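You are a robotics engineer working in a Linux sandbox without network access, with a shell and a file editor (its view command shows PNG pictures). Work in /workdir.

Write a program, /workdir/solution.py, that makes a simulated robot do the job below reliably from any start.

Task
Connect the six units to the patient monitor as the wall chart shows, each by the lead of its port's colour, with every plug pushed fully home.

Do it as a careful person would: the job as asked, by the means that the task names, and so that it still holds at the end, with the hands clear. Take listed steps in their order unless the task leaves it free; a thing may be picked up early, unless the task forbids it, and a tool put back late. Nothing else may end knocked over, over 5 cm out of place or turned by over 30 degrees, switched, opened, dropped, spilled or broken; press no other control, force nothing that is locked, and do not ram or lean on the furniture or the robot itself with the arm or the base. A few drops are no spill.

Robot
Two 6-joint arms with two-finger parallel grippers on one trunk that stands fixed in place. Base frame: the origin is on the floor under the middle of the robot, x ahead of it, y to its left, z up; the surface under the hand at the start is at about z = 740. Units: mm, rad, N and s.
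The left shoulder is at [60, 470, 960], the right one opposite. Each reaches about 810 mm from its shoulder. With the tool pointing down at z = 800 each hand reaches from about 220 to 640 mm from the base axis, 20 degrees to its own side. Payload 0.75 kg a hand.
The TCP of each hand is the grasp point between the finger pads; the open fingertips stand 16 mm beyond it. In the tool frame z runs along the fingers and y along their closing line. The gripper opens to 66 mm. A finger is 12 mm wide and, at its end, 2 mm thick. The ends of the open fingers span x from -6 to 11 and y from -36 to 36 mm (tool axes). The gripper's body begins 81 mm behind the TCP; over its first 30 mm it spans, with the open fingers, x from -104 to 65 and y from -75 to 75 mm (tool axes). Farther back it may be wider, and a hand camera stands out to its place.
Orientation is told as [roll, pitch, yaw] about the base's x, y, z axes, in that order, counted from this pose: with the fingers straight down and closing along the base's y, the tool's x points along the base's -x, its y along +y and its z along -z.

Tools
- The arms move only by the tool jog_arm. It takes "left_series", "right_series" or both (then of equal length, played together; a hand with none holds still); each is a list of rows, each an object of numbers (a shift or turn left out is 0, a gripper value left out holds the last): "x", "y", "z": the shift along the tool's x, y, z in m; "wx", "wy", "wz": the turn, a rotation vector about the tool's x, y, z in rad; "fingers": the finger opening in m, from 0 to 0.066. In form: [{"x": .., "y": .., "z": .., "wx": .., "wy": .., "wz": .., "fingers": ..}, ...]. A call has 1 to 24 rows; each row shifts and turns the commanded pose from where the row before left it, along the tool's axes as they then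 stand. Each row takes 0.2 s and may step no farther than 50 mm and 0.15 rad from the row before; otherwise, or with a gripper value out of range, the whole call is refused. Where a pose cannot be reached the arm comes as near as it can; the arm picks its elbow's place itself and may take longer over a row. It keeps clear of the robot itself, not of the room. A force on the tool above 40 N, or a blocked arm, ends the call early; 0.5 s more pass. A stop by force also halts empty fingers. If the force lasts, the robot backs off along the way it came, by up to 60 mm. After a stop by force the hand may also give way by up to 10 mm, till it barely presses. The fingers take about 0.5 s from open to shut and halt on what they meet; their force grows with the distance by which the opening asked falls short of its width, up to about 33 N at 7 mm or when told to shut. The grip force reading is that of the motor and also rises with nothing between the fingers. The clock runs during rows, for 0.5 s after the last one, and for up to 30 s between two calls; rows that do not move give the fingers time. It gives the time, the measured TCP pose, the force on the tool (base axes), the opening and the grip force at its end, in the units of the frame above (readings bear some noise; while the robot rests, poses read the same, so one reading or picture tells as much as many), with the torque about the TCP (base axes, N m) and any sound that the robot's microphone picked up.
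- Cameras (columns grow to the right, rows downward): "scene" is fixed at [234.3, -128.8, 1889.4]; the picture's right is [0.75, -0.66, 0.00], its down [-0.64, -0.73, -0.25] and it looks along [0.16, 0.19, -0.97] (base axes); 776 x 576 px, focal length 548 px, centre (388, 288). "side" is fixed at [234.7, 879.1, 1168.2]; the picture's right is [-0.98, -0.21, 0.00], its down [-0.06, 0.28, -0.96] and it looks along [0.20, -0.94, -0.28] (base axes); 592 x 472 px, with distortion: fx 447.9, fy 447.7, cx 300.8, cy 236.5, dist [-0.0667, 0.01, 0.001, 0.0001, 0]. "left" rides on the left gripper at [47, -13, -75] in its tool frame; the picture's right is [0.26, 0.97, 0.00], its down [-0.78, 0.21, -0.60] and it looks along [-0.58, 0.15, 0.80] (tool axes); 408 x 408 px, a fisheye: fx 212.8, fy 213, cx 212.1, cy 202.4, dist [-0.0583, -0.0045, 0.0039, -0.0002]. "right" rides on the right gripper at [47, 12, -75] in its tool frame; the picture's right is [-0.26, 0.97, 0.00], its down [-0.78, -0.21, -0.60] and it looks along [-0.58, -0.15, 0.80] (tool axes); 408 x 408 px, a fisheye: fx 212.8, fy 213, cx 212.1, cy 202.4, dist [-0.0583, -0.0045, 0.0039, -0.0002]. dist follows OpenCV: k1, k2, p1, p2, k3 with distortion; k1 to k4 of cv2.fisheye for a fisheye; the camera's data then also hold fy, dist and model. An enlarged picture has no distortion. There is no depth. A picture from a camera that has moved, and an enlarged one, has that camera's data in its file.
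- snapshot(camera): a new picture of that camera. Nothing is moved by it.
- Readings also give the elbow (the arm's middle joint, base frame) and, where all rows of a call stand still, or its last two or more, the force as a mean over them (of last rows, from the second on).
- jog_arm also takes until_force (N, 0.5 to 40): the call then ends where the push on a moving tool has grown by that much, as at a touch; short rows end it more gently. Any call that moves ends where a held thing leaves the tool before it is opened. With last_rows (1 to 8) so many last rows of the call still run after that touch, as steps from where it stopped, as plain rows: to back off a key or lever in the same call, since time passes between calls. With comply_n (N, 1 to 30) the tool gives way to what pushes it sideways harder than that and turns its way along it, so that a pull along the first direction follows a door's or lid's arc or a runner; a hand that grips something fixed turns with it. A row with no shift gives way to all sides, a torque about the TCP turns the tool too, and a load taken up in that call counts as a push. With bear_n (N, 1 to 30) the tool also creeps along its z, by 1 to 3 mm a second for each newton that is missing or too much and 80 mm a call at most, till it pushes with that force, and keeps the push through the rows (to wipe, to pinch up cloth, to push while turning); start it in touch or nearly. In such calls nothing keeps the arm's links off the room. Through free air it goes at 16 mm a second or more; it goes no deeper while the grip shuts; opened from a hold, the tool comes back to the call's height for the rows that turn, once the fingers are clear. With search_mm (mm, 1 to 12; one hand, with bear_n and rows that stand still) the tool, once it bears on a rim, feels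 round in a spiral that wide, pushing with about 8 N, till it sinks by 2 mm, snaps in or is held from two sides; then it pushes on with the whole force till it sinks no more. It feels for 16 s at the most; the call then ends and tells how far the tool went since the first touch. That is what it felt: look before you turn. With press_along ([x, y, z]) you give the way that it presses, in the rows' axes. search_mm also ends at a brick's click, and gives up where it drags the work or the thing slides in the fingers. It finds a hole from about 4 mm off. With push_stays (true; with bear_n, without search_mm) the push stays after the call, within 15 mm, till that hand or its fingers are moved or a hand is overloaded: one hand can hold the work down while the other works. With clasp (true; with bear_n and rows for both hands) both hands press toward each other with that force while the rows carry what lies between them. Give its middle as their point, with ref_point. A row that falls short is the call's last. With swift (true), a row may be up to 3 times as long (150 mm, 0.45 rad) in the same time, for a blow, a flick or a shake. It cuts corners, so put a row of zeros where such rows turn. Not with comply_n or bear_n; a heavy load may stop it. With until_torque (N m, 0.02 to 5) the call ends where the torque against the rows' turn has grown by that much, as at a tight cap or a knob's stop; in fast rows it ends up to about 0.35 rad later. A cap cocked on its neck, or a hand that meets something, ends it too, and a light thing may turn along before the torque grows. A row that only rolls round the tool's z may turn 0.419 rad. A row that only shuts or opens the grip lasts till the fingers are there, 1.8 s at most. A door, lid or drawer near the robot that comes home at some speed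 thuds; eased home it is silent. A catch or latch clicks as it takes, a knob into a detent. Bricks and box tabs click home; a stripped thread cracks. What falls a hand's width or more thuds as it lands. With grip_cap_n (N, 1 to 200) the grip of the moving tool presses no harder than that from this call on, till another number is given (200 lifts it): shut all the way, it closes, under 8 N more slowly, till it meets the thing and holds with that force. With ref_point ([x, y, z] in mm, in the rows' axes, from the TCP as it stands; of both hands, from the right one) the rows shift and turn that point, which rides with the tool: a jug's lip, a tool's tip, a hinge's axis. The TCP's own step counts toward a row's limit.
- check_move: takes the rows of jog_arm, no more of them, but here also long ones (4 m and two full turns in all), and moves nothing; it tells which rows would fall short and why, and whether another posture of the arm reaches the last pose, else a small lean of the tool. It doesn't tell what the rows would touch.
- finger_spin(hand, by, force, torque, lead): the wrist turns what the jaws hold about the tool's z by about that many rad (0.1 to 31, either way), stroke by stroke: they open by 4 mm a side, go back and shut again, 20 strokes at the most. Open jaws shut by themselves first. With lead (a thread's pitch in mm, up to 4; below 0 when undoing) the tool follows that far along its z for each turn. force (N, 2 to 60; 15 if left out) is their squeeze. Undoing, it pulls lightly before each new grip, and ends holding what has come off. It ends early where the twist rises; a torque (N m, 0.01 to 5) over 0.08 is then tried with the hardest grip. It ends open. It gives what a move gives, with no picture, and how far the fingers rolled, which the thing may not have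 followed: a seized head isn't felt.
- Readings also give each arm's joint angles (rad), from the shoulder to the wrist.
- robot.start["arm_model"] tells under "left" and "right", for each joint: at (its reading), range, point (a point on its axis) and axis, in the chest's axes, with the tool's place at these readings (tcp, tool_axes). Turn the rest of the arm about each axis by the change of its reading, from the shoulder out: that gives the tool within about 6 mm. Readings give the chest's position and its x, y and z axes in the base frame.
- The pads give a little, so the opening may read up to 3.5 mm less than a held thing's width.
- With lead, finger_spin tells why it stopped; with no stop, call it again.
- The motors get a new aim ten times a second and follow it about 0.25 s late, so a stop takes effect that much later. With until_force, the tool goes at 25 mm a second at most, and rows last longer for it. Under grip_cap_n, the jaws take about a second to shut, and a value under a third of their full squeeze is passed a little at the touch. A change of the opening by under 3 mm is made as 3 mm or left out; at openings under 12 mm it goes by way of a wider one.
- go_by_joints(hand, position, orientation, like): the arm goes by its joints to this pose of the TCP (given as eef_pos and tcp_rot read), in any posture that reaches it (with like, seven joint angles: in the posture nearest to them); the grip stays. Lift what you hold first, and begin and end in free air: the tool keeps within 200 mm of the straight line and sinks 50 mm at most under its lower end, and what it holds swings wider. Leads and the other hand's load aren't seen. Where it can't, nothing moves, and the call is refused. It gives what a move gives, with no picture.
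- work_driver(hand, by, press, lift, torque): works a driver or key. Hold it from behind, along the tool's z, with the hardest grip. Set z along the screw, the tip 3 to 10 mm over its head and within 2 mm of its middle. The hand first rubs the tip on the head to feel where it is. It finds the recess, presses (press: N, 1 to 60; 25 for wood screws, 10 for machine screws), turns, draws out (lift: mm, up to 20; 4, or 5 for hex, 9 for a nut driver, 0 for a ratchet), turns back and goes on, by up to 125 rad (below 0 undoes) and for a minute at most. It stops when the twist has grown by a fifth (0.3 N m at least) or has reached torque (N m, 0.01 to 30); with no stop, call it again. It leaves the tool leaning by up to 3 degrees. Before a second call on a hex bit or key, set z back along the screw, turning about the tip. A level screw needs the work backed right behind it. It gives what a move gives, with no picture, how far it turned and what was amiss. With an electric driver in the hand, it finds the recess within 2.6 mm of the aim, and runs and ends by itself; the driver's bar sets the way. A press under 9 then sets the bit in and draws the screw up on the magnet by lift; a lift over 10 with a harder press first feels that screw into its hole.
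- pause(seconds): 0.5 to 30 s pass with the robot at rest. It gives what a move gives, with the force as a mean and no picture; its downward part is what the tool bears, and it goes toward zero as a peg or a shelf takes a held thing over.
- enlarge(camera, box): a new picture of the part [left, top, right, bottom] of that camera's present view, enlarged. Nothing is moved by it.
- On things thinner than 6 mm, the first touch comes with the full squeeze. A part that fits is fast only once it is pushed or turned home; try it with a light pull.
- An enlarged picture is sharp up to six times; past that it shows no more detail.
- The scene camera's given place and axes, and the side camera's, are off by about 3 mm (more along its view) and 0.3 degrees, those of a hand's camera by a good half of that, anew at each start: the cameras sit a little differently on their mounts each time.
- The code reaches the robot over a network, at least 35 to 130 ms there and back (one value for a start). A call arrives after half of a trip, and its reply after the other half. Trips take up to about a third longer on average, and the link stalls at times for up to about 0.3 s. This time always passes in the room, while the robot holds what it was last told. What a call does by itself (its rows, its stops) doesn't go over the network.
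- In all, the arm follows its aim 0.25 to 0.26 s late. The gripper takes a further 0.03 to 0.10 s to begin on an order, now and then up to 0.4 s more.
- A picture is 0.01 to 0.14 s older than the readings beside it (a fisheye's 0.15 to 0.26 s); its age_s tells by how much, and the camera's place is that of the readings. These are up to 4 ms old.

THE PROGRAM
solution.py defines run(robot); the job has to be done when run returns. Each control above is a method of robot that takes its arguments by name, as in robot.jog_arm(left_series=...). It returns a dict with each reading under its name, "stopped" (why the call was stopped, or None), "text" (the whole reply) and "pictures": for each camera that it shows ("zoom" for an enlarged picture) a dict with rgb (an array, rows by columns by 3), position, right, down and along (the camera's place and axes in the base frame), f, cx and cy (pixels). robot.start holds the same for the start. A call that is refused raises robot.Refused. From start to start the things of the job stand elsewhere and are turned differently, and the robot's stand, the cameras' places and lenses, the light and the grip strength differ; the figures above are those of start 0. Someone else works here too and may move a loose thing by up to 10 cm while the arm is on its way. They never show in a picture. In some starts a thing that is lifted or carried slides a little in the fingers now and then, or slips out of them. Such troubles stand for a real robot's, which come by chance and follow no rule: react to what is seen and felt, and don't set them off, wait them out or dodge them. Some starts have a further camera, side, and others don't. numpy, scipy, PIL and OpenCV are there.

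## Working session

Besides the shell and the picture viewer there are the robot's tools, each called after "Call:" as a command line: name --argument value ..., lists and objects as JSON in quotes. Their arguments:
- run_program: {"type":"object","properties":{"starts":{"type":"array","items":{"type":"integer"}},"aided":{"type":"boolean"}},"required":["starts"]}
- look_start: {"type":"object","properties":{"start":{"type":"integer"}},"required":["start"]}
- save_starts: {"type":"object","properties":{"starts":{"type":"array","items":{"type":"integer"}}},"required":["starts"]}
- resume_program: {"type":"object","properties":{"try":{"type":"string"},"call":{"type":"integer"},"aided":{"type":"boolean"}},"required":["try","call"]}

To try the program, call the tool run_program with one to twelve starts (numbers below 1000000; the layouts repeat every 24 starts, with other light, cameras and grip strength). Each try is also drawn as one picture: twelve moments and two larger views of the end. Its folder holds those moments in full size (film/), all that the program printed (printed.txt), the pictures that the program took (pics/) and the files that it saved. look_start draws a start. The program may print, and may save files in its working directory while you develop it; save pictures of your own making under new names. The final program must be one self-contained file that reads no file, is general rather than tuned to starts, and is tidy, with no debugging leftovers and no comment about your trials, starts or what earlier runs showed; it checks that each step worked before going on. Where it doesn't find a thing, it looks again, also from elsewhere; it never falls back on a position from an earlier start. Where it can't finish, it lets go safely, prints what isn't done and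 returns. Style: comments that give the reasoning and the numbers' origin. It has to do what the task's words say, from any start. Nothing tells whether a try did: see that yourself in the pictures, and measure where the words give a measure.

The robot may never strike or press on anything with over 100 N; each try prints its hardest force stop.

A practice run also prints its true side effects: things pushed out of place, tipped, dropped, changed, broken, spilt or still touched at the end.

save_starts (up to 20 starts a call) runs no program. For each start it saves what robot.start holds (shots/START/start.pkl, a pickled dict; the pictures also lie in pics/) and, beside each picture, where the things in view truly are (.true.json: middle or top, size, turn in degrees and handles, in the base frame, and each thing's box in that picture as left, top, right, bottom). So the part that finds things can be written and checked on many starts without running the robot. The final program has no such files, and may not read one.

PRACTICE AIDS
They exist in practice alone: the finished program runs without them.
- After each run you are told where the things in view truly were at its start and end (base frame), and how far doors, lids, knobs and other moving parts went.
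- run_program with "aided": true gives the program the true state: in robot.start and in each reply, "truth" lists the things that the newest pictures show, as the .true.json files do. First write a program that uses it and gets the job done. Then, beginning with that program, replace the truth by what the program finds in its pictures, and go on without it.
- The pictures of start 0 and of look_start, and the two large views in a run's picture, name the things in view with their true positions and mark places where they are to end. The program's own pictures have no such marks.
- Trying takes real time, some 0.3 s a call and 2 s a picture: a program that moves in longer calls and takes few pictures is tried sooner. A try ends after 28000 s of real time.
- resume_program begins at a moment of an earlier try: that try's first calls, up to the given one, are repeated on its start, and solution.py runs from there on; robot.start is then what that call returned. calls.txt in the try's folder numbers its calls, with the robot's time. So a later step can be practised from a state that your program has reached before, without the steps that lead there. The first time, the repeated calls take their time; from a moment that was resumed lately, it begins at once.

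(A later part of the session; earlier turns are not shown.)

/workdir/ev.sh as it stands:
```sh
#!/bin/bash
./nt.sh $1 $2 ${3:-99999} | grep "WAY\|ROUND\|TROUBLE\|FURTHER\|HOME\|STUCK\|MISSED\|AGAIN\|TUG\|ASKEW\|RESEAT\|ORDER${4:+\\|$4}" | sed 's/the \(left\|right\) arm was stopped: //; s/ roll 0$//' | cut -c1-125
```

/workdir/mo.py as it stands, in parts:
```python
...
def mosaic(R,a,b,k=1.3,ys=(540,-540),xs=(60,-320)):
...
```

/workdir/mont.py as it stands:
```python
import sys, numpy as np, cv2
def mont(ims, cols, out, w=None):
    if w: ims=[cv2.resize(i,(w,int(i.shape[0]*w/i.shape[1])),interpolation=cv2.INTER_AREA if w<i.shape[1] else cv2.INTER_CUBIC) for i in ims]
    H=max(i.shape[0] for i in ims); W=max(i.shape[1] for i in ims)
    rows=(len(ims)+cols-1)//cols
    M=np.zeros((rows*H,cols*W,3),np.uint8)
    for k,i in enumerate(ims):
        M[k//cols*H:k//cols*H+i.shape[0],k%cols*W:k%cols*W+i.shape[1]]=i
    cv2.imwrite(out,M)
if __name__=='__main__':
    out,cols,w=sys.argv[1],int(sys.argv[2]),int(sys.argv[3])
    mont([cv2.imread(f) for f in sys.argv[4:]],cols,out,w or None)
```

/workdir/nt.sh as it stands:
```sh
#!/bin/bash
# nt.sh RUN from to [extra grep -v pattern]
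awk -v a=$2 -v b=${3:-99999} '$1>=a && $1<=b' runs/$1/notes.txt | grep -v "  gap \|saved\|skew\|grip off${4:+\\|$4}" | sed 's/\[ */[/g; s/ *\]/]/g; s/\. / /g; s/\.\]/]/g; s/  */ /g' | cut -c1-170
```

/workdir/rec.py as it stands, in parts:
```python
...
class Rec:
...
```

View /workdir/v/a.png

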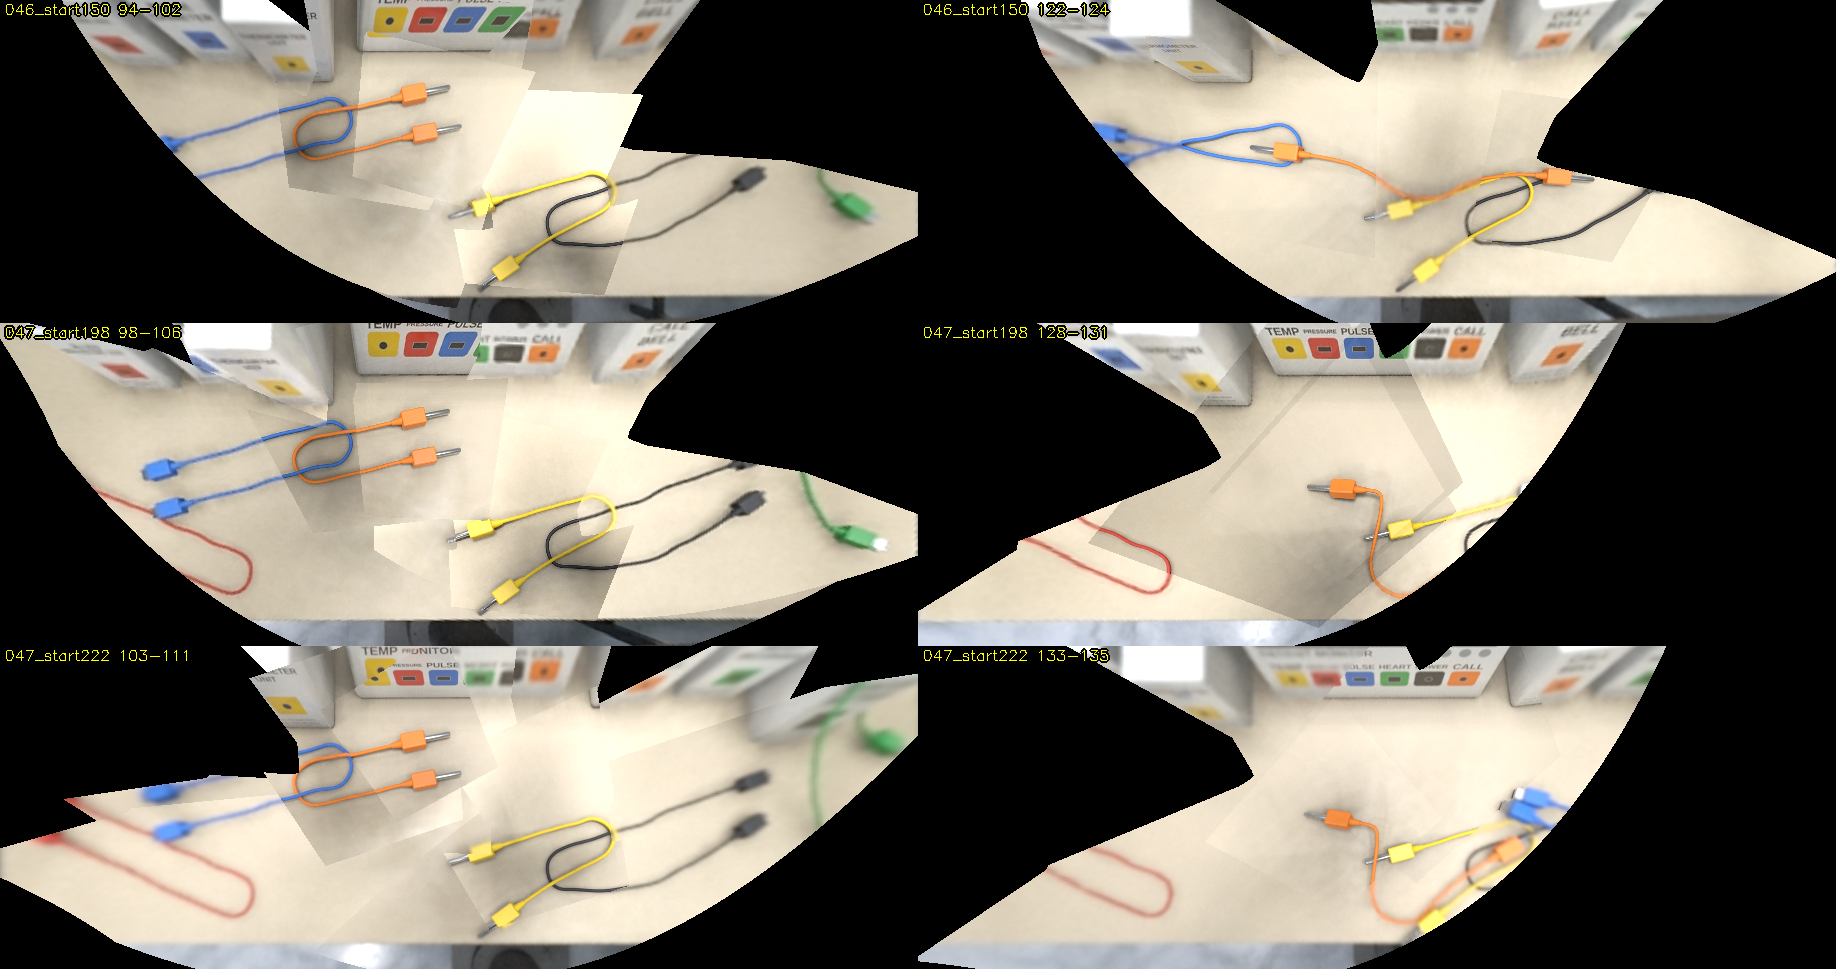

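```bash
cd /workdir && export OMP_NUM_THREADS=1 && cat exp/e15.py; ls exp; cat exp/e16.py 2>/dev/null; for r in 201 214 209; do echo == $r; ./ev.sh 047_start$r 0 1300 "covering\|CROSSED" | cut -c1-110 | awk '!/TROUBLE a device/' | grep -v "HOME" ; done
```

```text
def peek(P):
    for cam,h in (('scene',130),('side',130)):
        c=ROBOT.start['pictures'].get(cam)
        if c:
            X=apply(inv(camera_pose(c)),P);u,v=X[:2]/X[2]*c['f']+[c['cx'],c['cy']];h=260*c['f']/X[2]
            H,W=c['rgb'].shape[:2];h=min(h,H/2-2);u=np.clip(u,h+1,W-h-1);v=np.clip(v,h+1,H-h-1)
            ROBOT.enlarge(camera=cam,box=[int(u-h),int(v-h),int(u+h),int(v+h)])
def up_to(B,arm,tool,t):
    out=unit((t-SHOULDER[arm.hand])*[1,1,0])
    for a in (0,.2,.4,.6,.8,1.):
        T=frame(turn(a*np.cross(out,[0,0,1]))@tool[:3,:3],t)
        p=arm.follow(arm.q,[T])
        if p and B.free(arm,0,[arm.q])(np.array(p)).all():
            arm.swing(p,stride=30,rest=4);note('at',t.round(),a);return
    note('cannot',t.round())
def main(robot):
    s=int(os.getcwd().split('start')[-1]);colour={2:'yellow',14:'yellow',6:'yellow'}.get(s%24,'orange')
    B=Job(robot);B.prepare();B.find_leads()
    for c in SHORT:
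        m=np.mean([apply(T,[-60,0,0]) for T in B.loose[c]],0)
        B.face(m,[-130,-40,190],[-60,40,240]).view(m,100);note('loop',c)
    save(B)
    plug=sorted(B.loose[colour],key=lambda T:-T[0,3])[(s//24)%2]
    way=B.holds(plug,[g for g in shifting_grips(colour,plug) if not g.flipped],B.arms_for(plug[:3,3]))[0][0];arm=way.arm
    note('ROUND',colour,eul(plug).round(),arm.hand,np.round(way.grip))
    B.task=colour,'monitor';B.grasp(colour,B.hover(colour,plug,way),way)
    tool=arm.pose;F=B.floor();d=level(plug)[:3,0]
    def safe(t):
        p=apply(inv(F),t);p[0]=np.clip(p[0],-220,-140);return apply(F,p)
    arm.glide(raised(tool,20))
    for i in (1,2,3,4):
        up_to(B,arm,tool,safe(tool[:3,3]+[0,0,80*i]-d*30*i));peek(arm.pose[:3,3]*[1,1,0]+[0,0,860])
    t=arm.pose[:3,3]
    up_to(B,arm,tool,safe(t+d*220));peek(arm.pose[:3,3]*[1,1,0]+[0,0,860])
    up_to(B,arm,tool,safe(t+d*260-[0,0,150]));peek(arm.pose[:3,3]*[1,1,0]+[0,0,860])
    up_to(B,arm,tool,safe(t+d*330-[0,0,290]));peek(arm.pose[:3,3]*[1,1,0]+[0,0,860])
    B.attempt(B.inspect,arm,colour)
common.py
e10.py
e11.py
e12.py
e14.py
e15.py
e16.py
e4.py
e5.py
e6.py
e7.py
e8.py
e9.py
log.py
def peek(P):
    for cam,h in (('scene',130),('side',130)):
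        c=ROBOT.start['pictures'].get(cam)
        if c:
            X=apply(inv(camera_pose(c)),P);u,v=X[:2]/X[2]*c['f']+[c['cx'],c['cy']];h=260*c['f']/X[2]
            H,W=c['rgb'].shape[:2];h=min(h,H/2-2);u=np.clip(u,h+1,W-h-1);v=np.clip(v,h+1,H-h-1)
            ROBOT.enlarge(camera=cam,box=[int(u-h),int(v-h),int(u+h),int(v+h)])
def main(robot):
    B=Job(robot);B.prepare();B.find_leads()
    sd=B.set_down
    for c in sorted(SHORT):
        B.insist(B.lift_clear,c)
    save(B)
    for y in (200,-200)[::int(B.busy.side)]: B.overlook(y)
== 201
88 ROUND orange aloft [420 -16 747 -3 0 -64] right [0 0 12 6] [466 -260 -78]
217 covering set()
217 ORDER ('orange', 'yellow', 'blue', 'red', 'black', 'green')
223 WAY orange monitor [426 -33 752 91 3 81] right [45 0 -90 1] 
264 WAY orange orange [475 -247 744 99 0 -82] right [35 0 -90 1] 
296 STUCK orange orange [27 2 -1.1]
316 AGAIN ora/ora home
330 WAY yellow monitor [324 19 747 -2 -1 105] right [45 0 0 1] 
378 ROUND yellow yellow [279 8 748 -3 -1 105] left [0 0 12 6] [300 74 65] pivot
426 ROUND blue monitor [375 242 746 93 1 97] left [-25 1 -90 6] [456 -17 17] 
455 ROUND blue monitor [440 17 747 92 1 24] right [-25 1 -90 6] [398 -82 -16] 
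495 ROUND blue monitor [399 -81 745 90 7 -29] left [-25 1 -90 6] [376 37 31] 
525 ROUND blue monitor [384 31 746 93 9 25] right [20 0 -90 6] [354 -128 -55] 
534 ASKEW [388 5 748 0 0 5]
551 ROUND blue monitor [388 10 745 93 7 12] left [-25 1 -90 6] [357 -148 -48] 
581 ROUND blue monitor [356 -157 744 89 -1 -62] right [20 0 -90 6] [451 -16 -2] 
611 ROUND blue monitor [442 -13 751 90 4 -8] left [30 0 -102 6] [347 -154 -48] 
639 ROUND blue monitor [343 -154 751 89 -6 -66] right [20 0 -90 6] [438 -13 -6] 
670 ROUND blue monitor [434 -11 743 88 -4 -8] right [0 1 -90 6] [339 -152 -48] 
675 TROUBLE the right arm cannot follow a line
690 ROUND red monitor [257 217 748 0 0 106] left [0 0 12 6] [287 223 86] pivot
740 ROUND red red [213 205 747 -2 -1 104] left [0 0 28 6] [278 187 84] pivot
783 ROUND black monitor [480 -317 749 -2 -1 -99] right [20 0 0 6] [480 -317 -79] pivot
828 WAY black black [428 -250 749 -3 2 -67] right [35 0 0 1] 
862 WAY green monitor [417 -439 748 1 -1 -82] right [45 0 0 1] 
895 WAY green green [373 -383 750 0 1 -85] right [25 0 0 1] 
954 ROUND blue monitor [404 -29 745 93 2 5] right [20 0 -90 6] [374 -188 -35] 
989 ROUND blue monitor [376 -188 744 95 7 -52] right [20 1 -90 6] [410 -364 -72] 
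992 ROUND blue monitor [374 -185 756 -84 -3 -53] right [20 1 90 6] [408 -362 -73] 
994 ROUND blue monitor [373 -185 754 96 2 -52] right [20 1 -90 6] [408 -361 -72] 
1027 ROUND blue monitor [404 -366 744 90 0 -83] right [20 0 -90 6] [359 -130 -43] 
1059 ROUND blue monitor [364 -127 744 83 2 -35] right [20 0 -90 6] [399 -304 -55] 
1093 ROUND blue monitor [395 -305 751 73 1 -50] right [20 0 -90 6] [379 -63 50] 
1095 CROSSED
1109 TUG blue [395 -305 751 73 1 -50] [354 -264 748 0 0 160] right [20 0 0 2] [343 -103 748 0 0 160]
1144 ROUND blue monitor [386 -130 748 45 -4 -27] right [20 0 -15 6] [386 -130 -27] pivot
1160 RESEAT
1166 ASKEW [446 -34 748 0 0 12]
1179 TROUBLE something lies under the fingers
1214 WAY blue monitor [463 -22 747 0 2 17] right [45 0 0 1] 
1227 TROUBLE something lies under the fingers
1246 TUG blue [463 -22 747 0 2 17] [420 -34 748 0 0 30] right [20 0 0 2] [310 6 748 0 0 30]
1278 ROUND blue monitor [430 -2 742 90 2 26] left [30 0 -102 6] [335 -142 -54] 
1288 TROUBLE stopped in row 5 (left hand): the force on the tool passed its limit at 40 N (the readings are fr
== 214
84 ROUND orange aloft [424 172 748 -1 1 -59] left [45 0 0 6] [460 -106 -71]
209 covering set()
209 ORDER ('orange', 'yellow', 'green', 'black', 'blue', 'red')
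215 WAY orange monitor [488 107 749 -0 1 35] left [45 0 0 1] 
243 STUCK orange monitor [20.7 0 0.1]
264 AGAIN ora/mon stuck
285 AGAIN ora/mon stuck
306 AGAIN ora/mon stuck
325 AGAIN ora/mon stuck
344 AGAIN ora/mon stuck
356 WAY orange orange [462 -104 750 -5 5 -53] right [35 0 0 1] 
388 STUCK orange orange [22.5 1.5 -0.5]
412 AGAIN ora/ora stuck
431 AGAIN ora/ora home
442 WAY yellow monitor [349 190 743 -1 -2 91] left [45 0 0 1] 
480 WAY yellow yellow [286 304 748 -20 11 112] left [45 0 0 1] 
525 WAY green monitor [401 -139 749 0 1 -87] left [45 0 0 1] 
539 TROUBLE out of reach
540 FURTHER out of reach
560 WAY green monitor [486 155 750 -1 1 24] left [45 0 0 1] 
599 WAY green green [356 -133 749 3 1 -85] right [45 0 0 1] 
634 ROUND black monitor [498 -232 750 -3 1 -43] right [20 0 0 6] [399 53 57] 
664 ROUND black monitor [400 47 751 -2 1 54] left [20 0 0 6] [386 106 54] pivot
667 CROSSED
683 TUG black [400 47 751 -2 1 54] [366 -1 749 0 0 120] right [20 0 0 2] [442 -147 749 0 0 120]
717 TROUBLE the cameras find no place to look from
734 ROUND black monitor [446 -97 752 92 -3 108] right [20 0 -90 6] [353 35 108] 
771 WAY black monitor [441 -77 750 -2 -0 -17] left [45 0 0 1] 
833 WAY black black [313 -379 750 90 19 53] right [25 0 -90 1] 
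836 TROUBLE the black plug is no longer where it was
877 WAY black black [354 -367 752 56 23 43] right [25 0 -56 1] 
880 TROUBLE the black plug is no longer where it was
895 TUG black [354 -367 752 56 23 43] [362 8 749 0 0 -30] left [20 0 0 2] [471 157 749 0 0 -30]
933 TROUBLE the black plug lies out of reach
951 TUG black [540 99 751 -63 19 23] [472 165 749 0 0 160] left [0 0 0 2] [447 98 749 0 0 160]
963 TROUBLE stopped in row 6 (left hand): the arm was blocked; the commanded pose is now the measured one
987 TROUBLE the black plug lies out of reach
1002 TUG black [446 187 747 -10 3 160] [491 171 749 0 0 0] left [45 0 0 2] [470 84 749 0 0 0]
1016 TROUBLE something lies under the fingers
1035 WAY blue monitor [362 542 749 2 0 103] left [45 0 0 1] 
1062 STUCK blue monitor [9.1 0.9 0.1]
1084 AGAIN blu/mon stuck
1094 WAY blue blue [341 470 749 3 -0 94] left [45 0 0 1] 
1130 WAY red monitor [277 404 749 -0 2 123] left [45 0 0 1] 
1165 WAY red red [270 356 749 -3 -1 135] left [45 0 0 1] 
1229 AGAIN ora/mon stuck
1246 AGAIN ora/mon stuck
1263 AGAIN ora/mon stuck
1284 AGAIN ora/mon stuck
== 209
72 ROUND green off [358 -581 745 -2 0 -125] right [20 1 0 6] [268 -580 -85]
227 covering {('green', 'black')}
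227 ORDER ('orange', 'yellow', 'blue', 'red', 'green', 'black')
232 ROUND orange orange [418 -62 742 0 1 -103] right [0 0 0 6] [386 -89 -103] pivot
284 WAY orange monitor [459 -223 746 2 0 40] right [45 0 0 1] 
326 WAY yellow yellow [279 -164 744 2 -1 109] right [45 0 0 1] 
352 STUCK yellow yellow [20.3 2.1 -2.1] roll 30
371 AGAIN yel/yel home
385 ROUND yellow monitor [463 -20 744 -1 -0 -50] right [30 0 20 6] [487 -83 -30] pivot
449 ROUND blue blue [450 -56 749 -87 17 -42] right [0 1 90 6] [349 -167 -62] 
453 ROUND blue blue [448 -57 743 -90 6 -43] left [30 0 78 6] [415 -84 -43] 
457 ROUND blue blue [451 -59 744 86 -17 -46] left [20 0 -90 6] [388 -83 -46] 
459 ROUND blue blue [382 -5 743 100 -19 -44] left [20 0 -90 6] [350 -32 -64] 
461 TROUBLE the blue plug is no longer where it was
491 ROUND blue blue [451 -60 744 87 -8 -46] right [30 0 -78 6] [468 119 14] 
504 TROUBLE something lies under the fingers
523 TUG blue [451 -60 744 87 -8 -46] [424 -26 745 0 0 110] right [20 0 0 2] [359 -80 745 0 0 110]
552 ROUND blue blue [451 -46 745 -2 -1 -39] left [20 0 0 6] [398 350 81] pivot
561 TROUBLE stopped in row 6 (left hand): the held thing left the tool; the commanded pose is now the measured
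581 TUG blue [451 -46 745 -2 -1 -39] [400 -14 745 0 0 -20] left [20 0 0 2] [337 -49 745 0 0 -20]
608 ROUND blue blue [394 -86 744 -3 -1 -34] left [20 0 0 6] [344 341 86] pivot
616 TROUBLE stopped in row 7 (left hand): the held thing left the tool; the commanded pose is now the measured
635 TUG blue [394 -86 744 -3 -1 -34] [351 -60 745 0 0 160] right [20 0 0 2] [336 2 745 0 0 160]
664 ROUND blue blue [380 -25 746 -3 -2 -33] left [20 0 0 6] [384 337 67] pivot
707 ROUND blue monitor [358 54 743 -5 -23 -116] left [20 0 0 6] [353 -6 -96] 
711 ROUND blue monitor [356 50 744 -0 -3 -119] left [45 0 0 6] [464 -81 -59] 
736 ROUND blue monitor [464 -76 745 -2 2 -68] right [30 0 12 6] [464 -76 -28] pivot
778 ROUND red monitor [498 363 744 -0 1 63] left [20 0 0 6] [369 -47 -57] 
807 ROUND red monitor [370 -45 745 1 0 -67] right [20 0 0 6] [335 -102 -67] pivot
851 WAY red red [426 312 745 -0 -0 72] left [25 0 0 1] 
885 ROUND green monitor [265 -583 746 -1 -1 -92] right [30 0 -12 6] [298 -550 -72] pivot
933 TROUBLE the green plug lies out of reach
953 TROUBLE the green plug lies out of reach
968 TUG green [495 -386 743 0 -5 -93] [443 -120 745 0 0 40] right [20 0 0 2] [405 -97 745 0 0 40]
1000 TROUBLE the green plug lies out of reach
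1015 TUG green [496 -386 743 79 3 -88] [445 -125 745 0 0 40] right [20 0 0 2] [407 -102 745 0 0 40]
1045 TROUBLE the green plug lies out of reach
1060 TUG green [494 -386 744 7 -0 -90] [446 -125 745 0 0 40] right [20 0 0 2] [403 -161 745 0 0 40]
1090 TROUBLE the green plug lies out of reach
1105 TUG green [496 -386 742 76 2 -87] [402 -305 745 0 0 0] right [20 0 0 2] [346 -259 745 0 0 0]
1136 ROUND green green [430 -362 740 91 9 -88] right [30 0 -78 6] [322 -231 -108] 
1169 ROUND green green [336 -233 743 93 10 -105] right [20 1 -90 6] [330 -293 -105] 
1198 ROUND green green [329 -292 743 90 9 -122] right [20 1 -90 6] [443 -363 -62] 
1206 TROUBLE out of reach
1230 WAY black monitor [395 -446 747 -2 -1 -99] right [45 0 0 1] 
1265 WAY black black [354 -423 747 -0 1 -78] right [25 0 0 1] 
```

```bash
cd /workdir && export OMP_NUM_THREADS=1 && cat > ms.py <<'E'
"""ms.py k cols RUN:[(call,y),..] : mosaic round the last snapshot before each call"""
from mo import *
ims=[];k=float(sys.argv[1]);cols=int(sys.argv[2])
for a in sys.argv[3:]:
    run,cs=a.split(':');R=Rec(run)
    for n,y in eval(cs):
        s=[i for i,(m,_,_) in enumerate(R.log) if m=='snapshot' and i<=n][-1];e=s
        while R.log[e+1][0]=='enlarge': e+=1
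        ims.append(mosaic(R,s,e,k,(y+280,y-280)))
mont(ims,cols,'v/a.png')
E
python3 ms.py 0.8 4 "047_start201:[(88,130),(223,100),(330,130),(426,200),(455,60),(495,0),(551,0),(581,-50)]" "047_start214:[(84,130),(215,50),(356,-50),(442,130),(525,-100),(634,-150),(664,-100),(734,-150)]"
```

```text
(no output)
```

View /workdir/v/a.png

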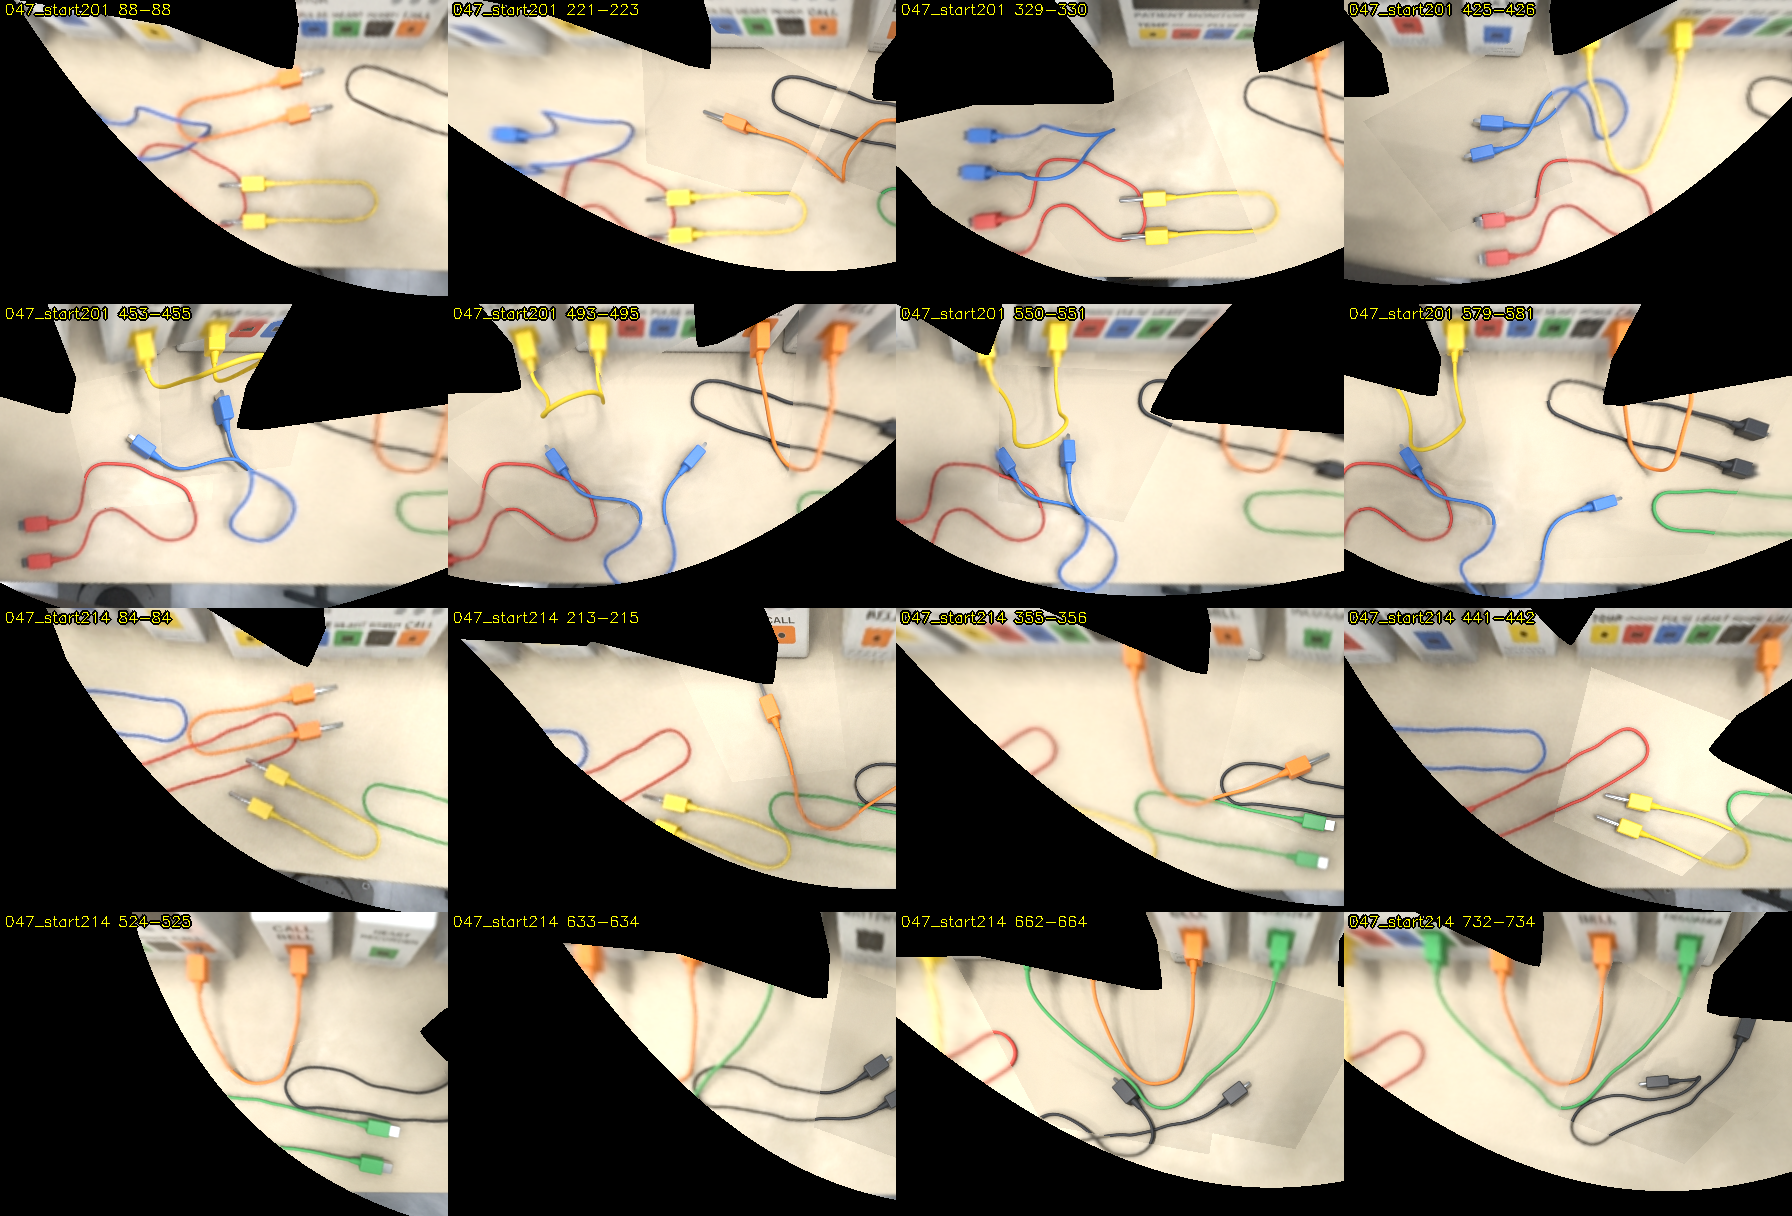

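```bash
cd /workdir && export OMP_NUM_THREADS=1 && ./nt.sh 047_start191 289 330 "fit " | cut -c1-130; echo; ./nt.sh 047_start222 382 390 "fit "| cut -c1-130; ./nt.sh 047_start222 769 774 "fit "| cut -c1-130; ./nt.sh 047_start222 863 871 "fit "| cut -c1-130; echo; ./nt.sh 047_start214 222 286 "fit \|beside\|port mon" | cut -c1-140; grep "CHECK orange mon" runs/047_start214/notes.txt | sed 's/  */ /g'
```

```text
289 WAY yellow yellow [283 59 748 2 -1 102] left [25 0 0 1] 
291 standoff 99 0.98 [1.2 -0.3 0.4 -1 0.1 0.2] [284 60 748 1 -1 103]
291 beside 0.6
293 near 95 0.99 [-0.3 -0 0.5 -0.4 0.5 0] [283.6 59.9 748.5 0.2 -0.4 102.6]
302 STEPWISE [-1.8 -0.4 -8.9 0.5 0.6 -0.5]
302 TROUBLE something lies under the fingers
308 port orange 61 1.00 [-2.54 -1.25 -0.98 0 -0.02 0.73]
310 port monitor 163 1.00 [-2.32 -1.28 -1.71 -0.05 -0.02 0.32]
312 port yellow 96 1.00 [-0.25 0.3 0.29 -0.01 0.03 0.2]
315 WAY yellow yellow [283 59 747 2 0 102] left [25 0 0 1] 
317 standoff 100 0.99 [0.7 -0.2 1.5 -0.9 -0.7 0.3] [284 60 748 1 -1 103]
317 beside 0.58
319 near 95 0.99 [-0 -0 0.3 -0.4 0.1 -0] [283.6 59.8 748.4 0.5 -0.4 102.6]
328 STEPWISE [-3.6 0.3 -8.6 0.1 -0 -0.4]
328 TROUBLE something lies under the fingers

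382 ROUND blue blue [351 -59 749 5 1 61] left [-25 0 0 6] [295 33 81] pivot
386 standoff 80 0.94 [-0.7 -1.1 1.6 1.6 1.9 -0.2] [352 -60 750 7 3 61]
386 beside 0.89
388 near 125 0.99 [-0.1 -0.1 1.4 5.5 0.9 0] [352 -60.7 751.6 13 4.4 60.8]
388 TROUBLE the left arm cannot follow a line
769 ROUND black monitor [336 -135 748 -3 -1 -62] left [30 0 12 6] [335 -165 -82] pivot
773 standoff 92 0.96 [1.7 0.8 -0.7 3.1 6.9 2.8] [338 -136 748 -0 6 -60]
773 beside 0.52
773 TROUBLE the left arm cannot follow a line
863 ROUND green monitor [341 -105 748 1 0 153] left [0 0 28 6] [311 -104 -107] pivot
868 standoff 103 0.97 [-1.6 1.6 0.5 -3 -3.7 4.5] [342 -107 749 -2 -4 157]
868 beside 0.19
870 near 135 0.97 [-0.3 -0.2 1.5 2.3 -1.4 -0.5] [342.4 -107 750.4 -0.2 -5.6 156.5]
870 TROUBLE the left arm cannot follow a line

222 shut 16.9 of 18.0 1
225 in hand 107 0.96 [0.5 -0.1 0.1 -0.5 0 0.5] 16.9
233 push 4 2 [3.8 1.3 0 0.2 -0.1 0] [-4 6 4] 1.00 16.9
234 push 4 2 [10.1 1 0.6 0.1 -0.3 -0.2] [-6 7 2] 1.00 16.9
235 push 4 2 [12.5 0.5 0 -0.3 -0.2 0.3] [-10 14 6] 1.00 16.9
236 push 4 2 [12.8 0.3 -0.2 -0.4 -0 0.6] [-12 14 7] 1.00 16.9
237 push 1.5 7 [15.7 0.6 0.2 -0.2 -0 0.2] [-8 2 3] 1.00 16.9
238 push 4 7 [18.7 0.3 0 -0.2 -0.2 0] [-14 12 5] 1.00 16.9
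239 push 4 7 [19.5 0.2 -0.2 -0.3 -0 0.1] [-17 15 7] 1.00 16.9
240 push 1.5 12 [19.8 0.2 -0 -0.2 0.1 0.1] [-19 10 5] 1.00 16.9
241 push 1.5 17 [20.3 0.3 0.1 -0.1 0.1 0.3] [-22 11 4] 0.85 16.9
242 push 1.5 20 [20.8 0.2 0.1 -0 -0 0.4] [-29 20 6] 0.72 16.9
243 push 0.5 23 [20.7 0 0.1 0.1 0.1 0.2] [-30 22 5] 0.63 16.9
243 STUCK orange monitor [20.7 0 0.1] roll 0
248 CHECK orange monitor 101 0.88 [-10.7 -0.3 -0 0 -0.1 0.6] 1.00
254 shut 16.9 of 18.0 5.0
255 push 4 2 [20.3 -0 -0.1 0.3 0.1 -0] [-9 12 8] 1.00 16.9
256 push 1.5 7 [20.3 -0.1 -0.1 0.2 0.1 -0.1] [-9 3 7] 1.00 16.9
257 push 1.5 12 [20.2 0 0.1 0.2 0.1 -0.1] [-15 6 6] 1.00 16.9
258 push 1.5 17 [20.3 0 0.3 0.2 -0 -0.1] [-20 12 6] 0.85 16.9
259 push 1.5 20 [20.4 0 0.2 0.2 -0 -0.1] [-21 9 5] 0.72 16.9
260 push 1.5 23 [20.4 -0.1 0.2 0.2 -0 -0.1] [-26 20 6] 0.63 16.9
261 push 0.5 26 [20.5 -0.2 0.1 0.1 -0 0] [-27 13 5] 0.56 16.9
262 push 0.5 29 [20.5 -0.3 0.2 0.1 -0 0] [-29 17 4] 0.50 16.9
263 push 0.5 32 [20.6 -0.4 0.3 0.1 -0.1 0] [-30 20 4] 0.45 16.9
264 AGAIN ora/mon stuck
269 CHECK orange monitor 144 0.94 [-10.6 -0.4 -0 0.7 -0.1 0.5] 1.00
275 shut 16.9 of 18.0 5.0
276 push 4 2 [20.2 0 0.1 0 0.3 -0] [-4 5 1] 1.00 16.9
277 push 1.5 7 [20.2 0.2 0.2 0 0.3 0.1] [-5 -7 -2] 1.00 16.9
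278 push 1.5 12 [20.5 0.5 0.6 -0.2 0.2 0.3] [-12 -5 -2] 1.00 16.9
279 push 1.5 17 [20.5 0.3 0.7 -0.3 0.2 0.3] [-13 -4 -0] 0.85 16.9
280 push 1.5 20 [20.6 0.1 0.8 -0.3 0.2 0.1] [-17 2 0] 0.72 16.9
281 push 1.5 23 [20.7 -0.2 1 -0.4 0.1 0.2] [-20 5 -1] 0.63 16.9
282 push 1.5 26 [20.7 -0.2 1 -0.4 0.1 0.2] [-26 16 -1] 0.55 16.9
283 push 0.5 29 [20.8 -0.3 1 -0.5 0.1 0.1] [-24 14 -1] 0.50 16.9
284 push 1.5 32 [20.9 -0.5 1 -0.5 0.1 0.1] [-28 17 -2] 0.45 16.9
285 push 0.5 35 [21 -0.8 1 -0.5 0.1 -0] [-28 18 -2] 0.41 16.9
285 AGAIN ora/mon stuck
248 CHECK orange monitor 101 0.88 [-10.7 -0.3 -0. 0. -0.1 0.6] 1.00
269 CHECK orange monitor 144 0.94 [-10.6 -0.4 -0. 0.7 -0.1 0.5] 1.00
290 CHECK orange monitor 108 0.95 [-9.8 -0.2 -0. -0.7 -0.1 0.4] 1.00
311 CHECK orange monitor 106 0.93 [-9.8 -0.2 -0. -1.1 0.1 0.6] 1.00
330 CHECK orange monitor 147 0.96 [-10.1 -0.4 -0. -0.9 -0. 0.5] 1.00
349 CHECK orange monitor 101 0.89 [-10.1 -0.5 -0. -0.5 -0.2 0.7] 0.97
1215 CHECK orange monitor 144 0.94 [-10.7 -0.1 -0. -0.3 -0.1 0.2] 1.00
1234 CHECK orange monitor 142 0.92 [-10.4 -0.4 -0. -0.5 -0.1 0.4] 1.00
1251 CHECK orange monitor 97 0.85 [-10.3 -0.6 -0. 0. -0.2 0.5] 0.96
1268 CHECK orange monitor 144 0.92 [-10.3 -0.4 -0.1 0.4 -0.1 0.4] 1.00
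1289 CHECK orange monitor 147 0.97 [-9.9 -0.6 -0. 0.8 -0. 0.6] 1.00
1310 CHECK orange monitor 109 0.96 [-9.6 -0.3 -0. -0.1 -0.2 0.4] 1.00
```

```bash
cd /workdir && export OMP_NUM_THREADS=1 && cat pv.py; python3 pv.py 4 408 "047_start214:[225,226,248,269,252,349]" "047_start191:[291,293,381,383]" "047_start214:[393,417]"; grep -h "STUCK" runs/04[0-7]*/notes.txt | awk '{print $3,$4,$5,$6}' | tr -d '[' | sort | awk '{k=$1" "$2; a[k]=a[k]" "$3} END{for(k in a) print k,a[k]}'
```

```text
"""pv.py cols width RUN:[calls] ...: the pictures taken at (or last before) these calls"""
from rec import *
ims=[]
for a in sys.argv[3:]:
    run,cs=a.split(':');R=Rec(run);have=[i+R.base for i,(n,k,r) in enumerate(R.log) if n in('snapshot','enlarge') and k['camera'] in SHOULDER]
    for c in eval(cs):
        for n in ([h for h in have if c[0]<=h<=c[1]] if isinstance(c,tuple) else [max(h for h in have if h<=c)]):
            ims.append(draw(R.view(n),None,'%s %d'%(run[4:],n),int(sys.argv[2])))
mont(ims,int(sys.argv[1]),'v/a.png')
yellow yellow  9.7 16.4 20.3 20.3 20.6 21. 21.7 22.1 22.1 26. 27.4
yellow monitor  20.5 20.6 21. 21. 26. 27.9 30.2 35.7
orange orange  20.1 20.2 20.6 21. 21.2 21.6 22. 22.3 22.5 22.5 23.2 23.5 23.7 23.8 25.7 27. 28.6 29.
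red red  6.9 10.2 12.
black black  7.8 8.9
black monitor  7.4 8.7 9.9 15.9
green monitor  9.2 10.8 11.3 11.9 9.5 9.9
red monitor  8.1
orange monitor  20.5 20.7 20.8 21.1 21.1 21.4 21.7 21.8 24.5
blue blue  9. 9.8
green green  10.2 10.3 11.1 11.4 11.6 11.7 11.9 11.9 12.7 13.1 13.2 13.6 15.2 15.3 15.5
blue monitor  6.2 6.7 7.4 10. 8. 9.1
```

View /workdir/v/a.png

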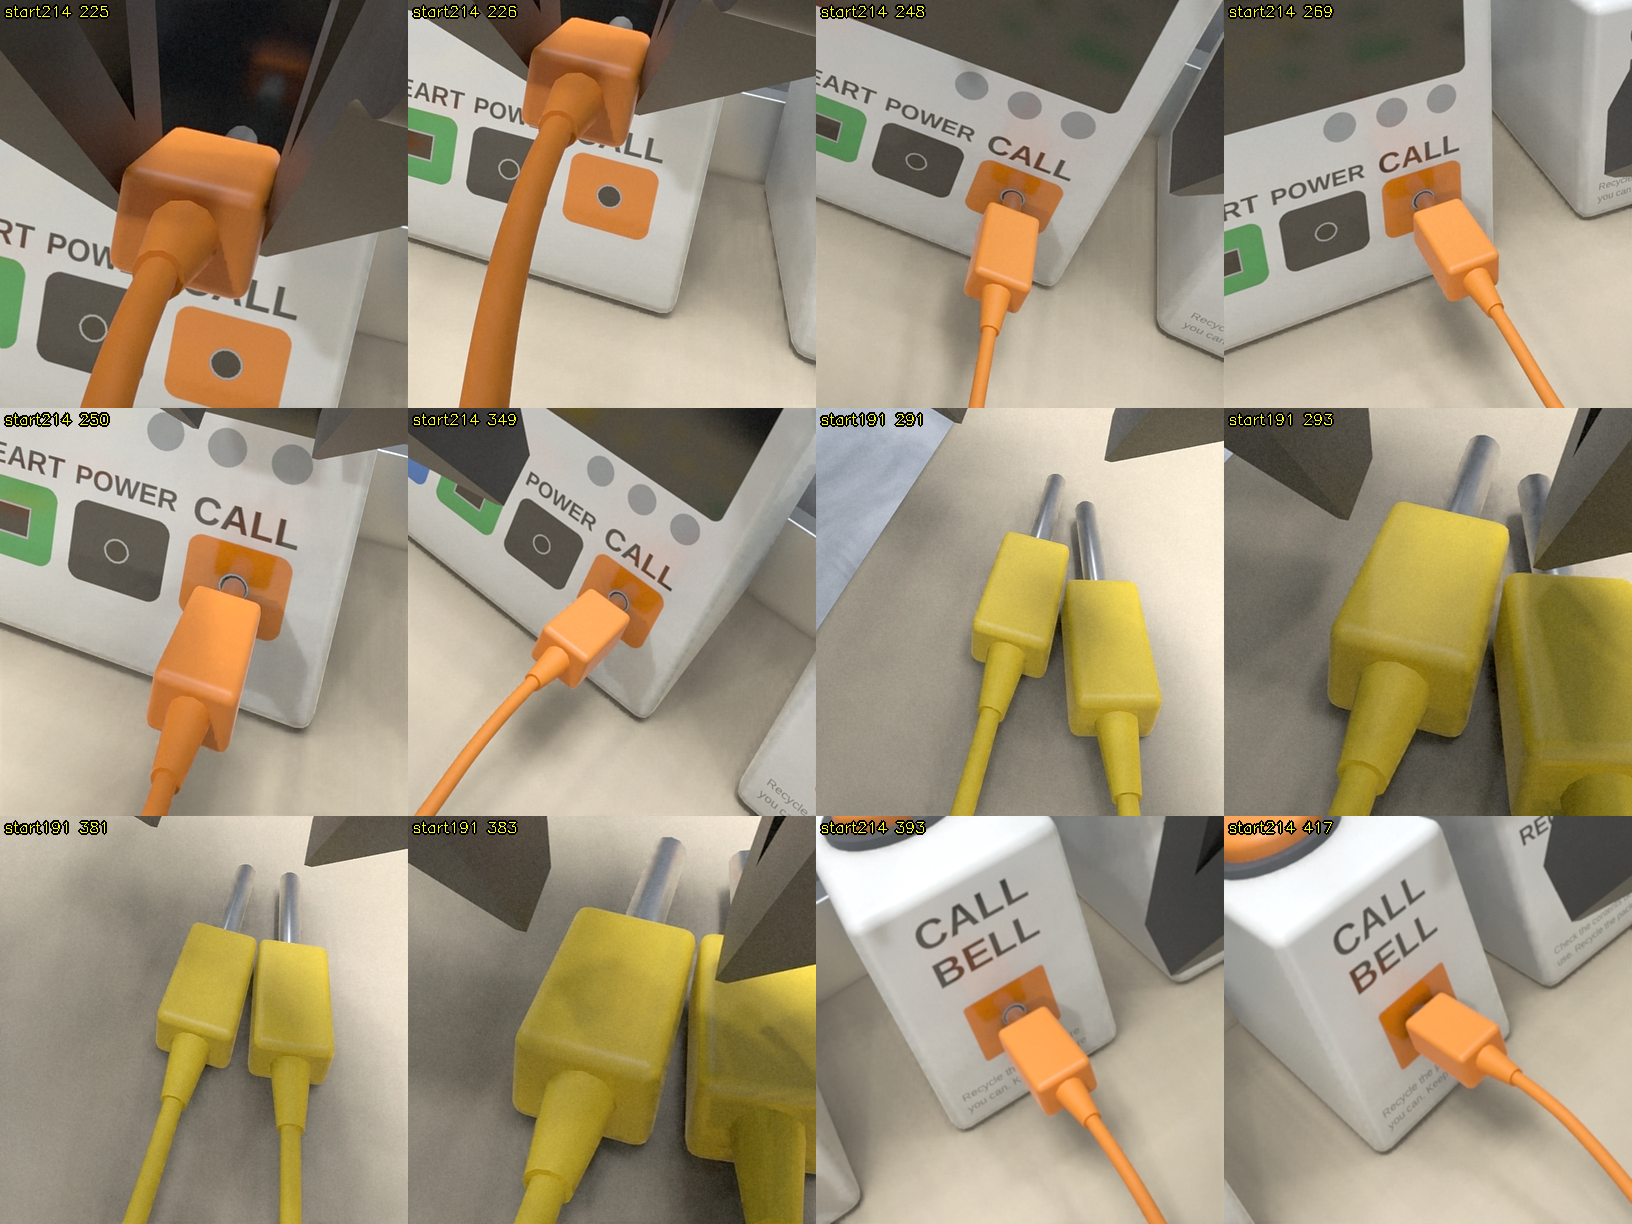

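```bash
cd /workdir && export OMP_NUM_THREADS=1 && grep -h "TROUBLE" runs/04[1-7]*/notes.txt | cut -d' ' -f3- | sed -E 's/\b(red|blue|green|black|yellow|orange|left|right)\b/C/g; s/[0-9]+/N/g' | cut -c1-90 | sort | uniq -c | sort -rn | head -24; python3 - <<'E'
from rec import *
import subprocess
args=[]
for d in sorted(glob.glob('runs/04[1-7]_*')):
    L=[l.split() for l in open(d+'/notes.txt')];ns=[]
    for i,l in enumerate(L):
        if l[1:3]==['TROUBLE','something']:
            p=[m for m in L[:i] if m[1] in('standoff','TUG','CHECK')][-1]
            if p[1]=='standoff': ns.append(int(p[0]))
    if ns: args.append('%s:%s'%(d[5:],ns[:2]))
print(args)
subprocess.run(['python3','pv.py','7','260']+args)
E
```

```text
     54 the C plug lies out of reach
     24 the C arm was stopped: stopped in row N (C hand): the force on the tool passed its limit a
     21 the fingers shut on N mm, not on the C plug alone
     21 something lies under the fingers
     18 a device that stands off the rail cannot be reached
     17 no loose C plug was found
     16 the cameras find no place to look from
     16 the C unit is not ready for its plug
     14 the C arm cannot follow a line
     12 the C plug is not seen in the fingers
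     12 the C plug is no longer where it was
     11 the C arm was stopped: stopped (C hand): the force on the tool passed its limit at N N (th
     10 the C port of the C unit was not found
      9 the C cable is no longer where it was
      9 the C arm was stopped: out of reach
      6 the C lead cannot be taken by its cable
      6 the C arm was stopped: stopped in row N (C hand): the held thing C the tool; the commanded
      4 the C port of the monitor was not found
      3 the C plug sits askew in the fingers
      2 the C arm was stopped: stopped in row N (C hand): the arm was blocked; the commanded pose 
      1 the monitor was not found
      1 the C arm was stopped: stopped in row N (C hand): the arm was blocked (hand on something o
      1 a move of the C arm was refused: it found no way there; nothing moved
['041_start74:[932, 998]', '041_start78:[534, 575]', '041_start89:[354]', '043_start122:[721]', '043_start139:[395, 449]', '043_start143:[207]', '047_start191:[291, 317]', '047_start201:[1146, 1216]', '047_start209:[493]']
```

View /workdir/v/a.png

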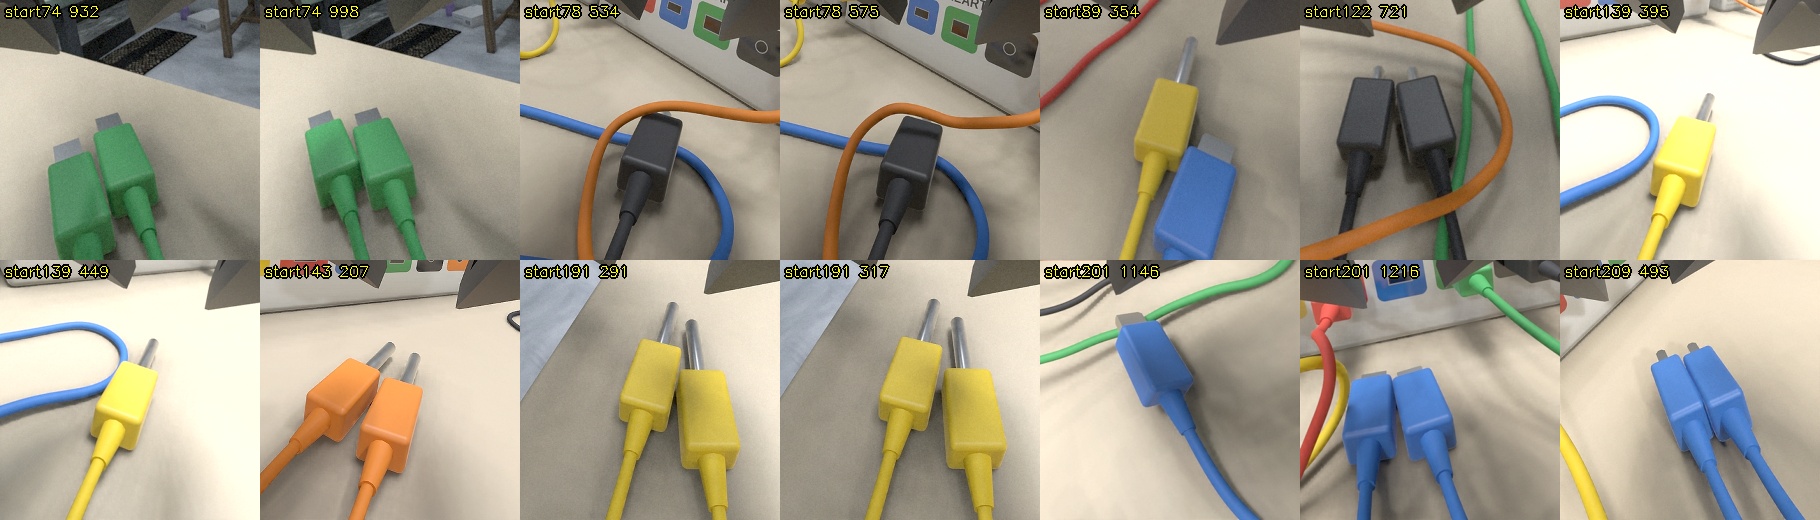

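```bash
cd /workdir && export OMP_NUM_THREADS=1
python3 - <<'E'
from rec import *
import subprocess
args=[]
for d in sorted(glob.glob('runs/04[6-7]_*')):
    ns=[int(l.split()[0]) for l in open(d+'/notes.txt') if 'CROSSED' in l]
    if ns: args.append('%s:%s'%(d[5:],ns[:3]))
print(args)
subprocess.run(['python3','pv.py','7','260']+args)
import shutil;shutil.copy('v/a.png','v/b.png')
E
python3 ms.py 0.8 4 "047_start191:[(528,-200),(566,-130),(656,-100),(774,-100),(899,-50),(938,-130),(986,-250),(1077,-100)]" "047_start215:[(430,-200),(470,-130),(510,-200),(560,-200)]"; ./ev.sh 047_start215 380 700
```

```text
['046_start159:[922, 981]', '046_start190:[598, 666]', '047_start191:[570, 660]', '047_start201:[1095, 1483]', '047_start214:[667]', '047_start215:[434]']
385 HOME yellow monitor [31.3 -0.4 -0.5]
396 ROUND black monitor [498 -236 754 1 -2 -89] right [20 0 0 6] [481 -25 -9] 
430 WAY black monitor [480 -38 748 -3 2 2] left [45 0 0 1] 
450 TUG black [480 -38 748 -3 2 2] [421 -40 747 0 0 0] right [20 0 0 2] [376 -111 747 0 0 0]
538 WAY black monitor [440 -111 749 -3 1 -12] right [45 0 0 1] 
562 HOME black monitor [11.2 0.6 0.8]
570 WAY black black [436 -177 749 -3 1 -37] right [45 0 0 1] 
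594 HOME black black [10.8 1.4 -0.3]
602 ROUND green monitor [421 -285 748 2 -0 -60] right [20 0 0 6] [407 51 40] 
633 ROUND green monitor [406 50 747 -1 1 48] left [20 0 0 6] [429 86 48] pivot
667 HOME green monitor [14.1 -0.3 -0.2]
677 WAY green green [385 -236 748 -1 2 -79] right [35 0 0 1] 
```

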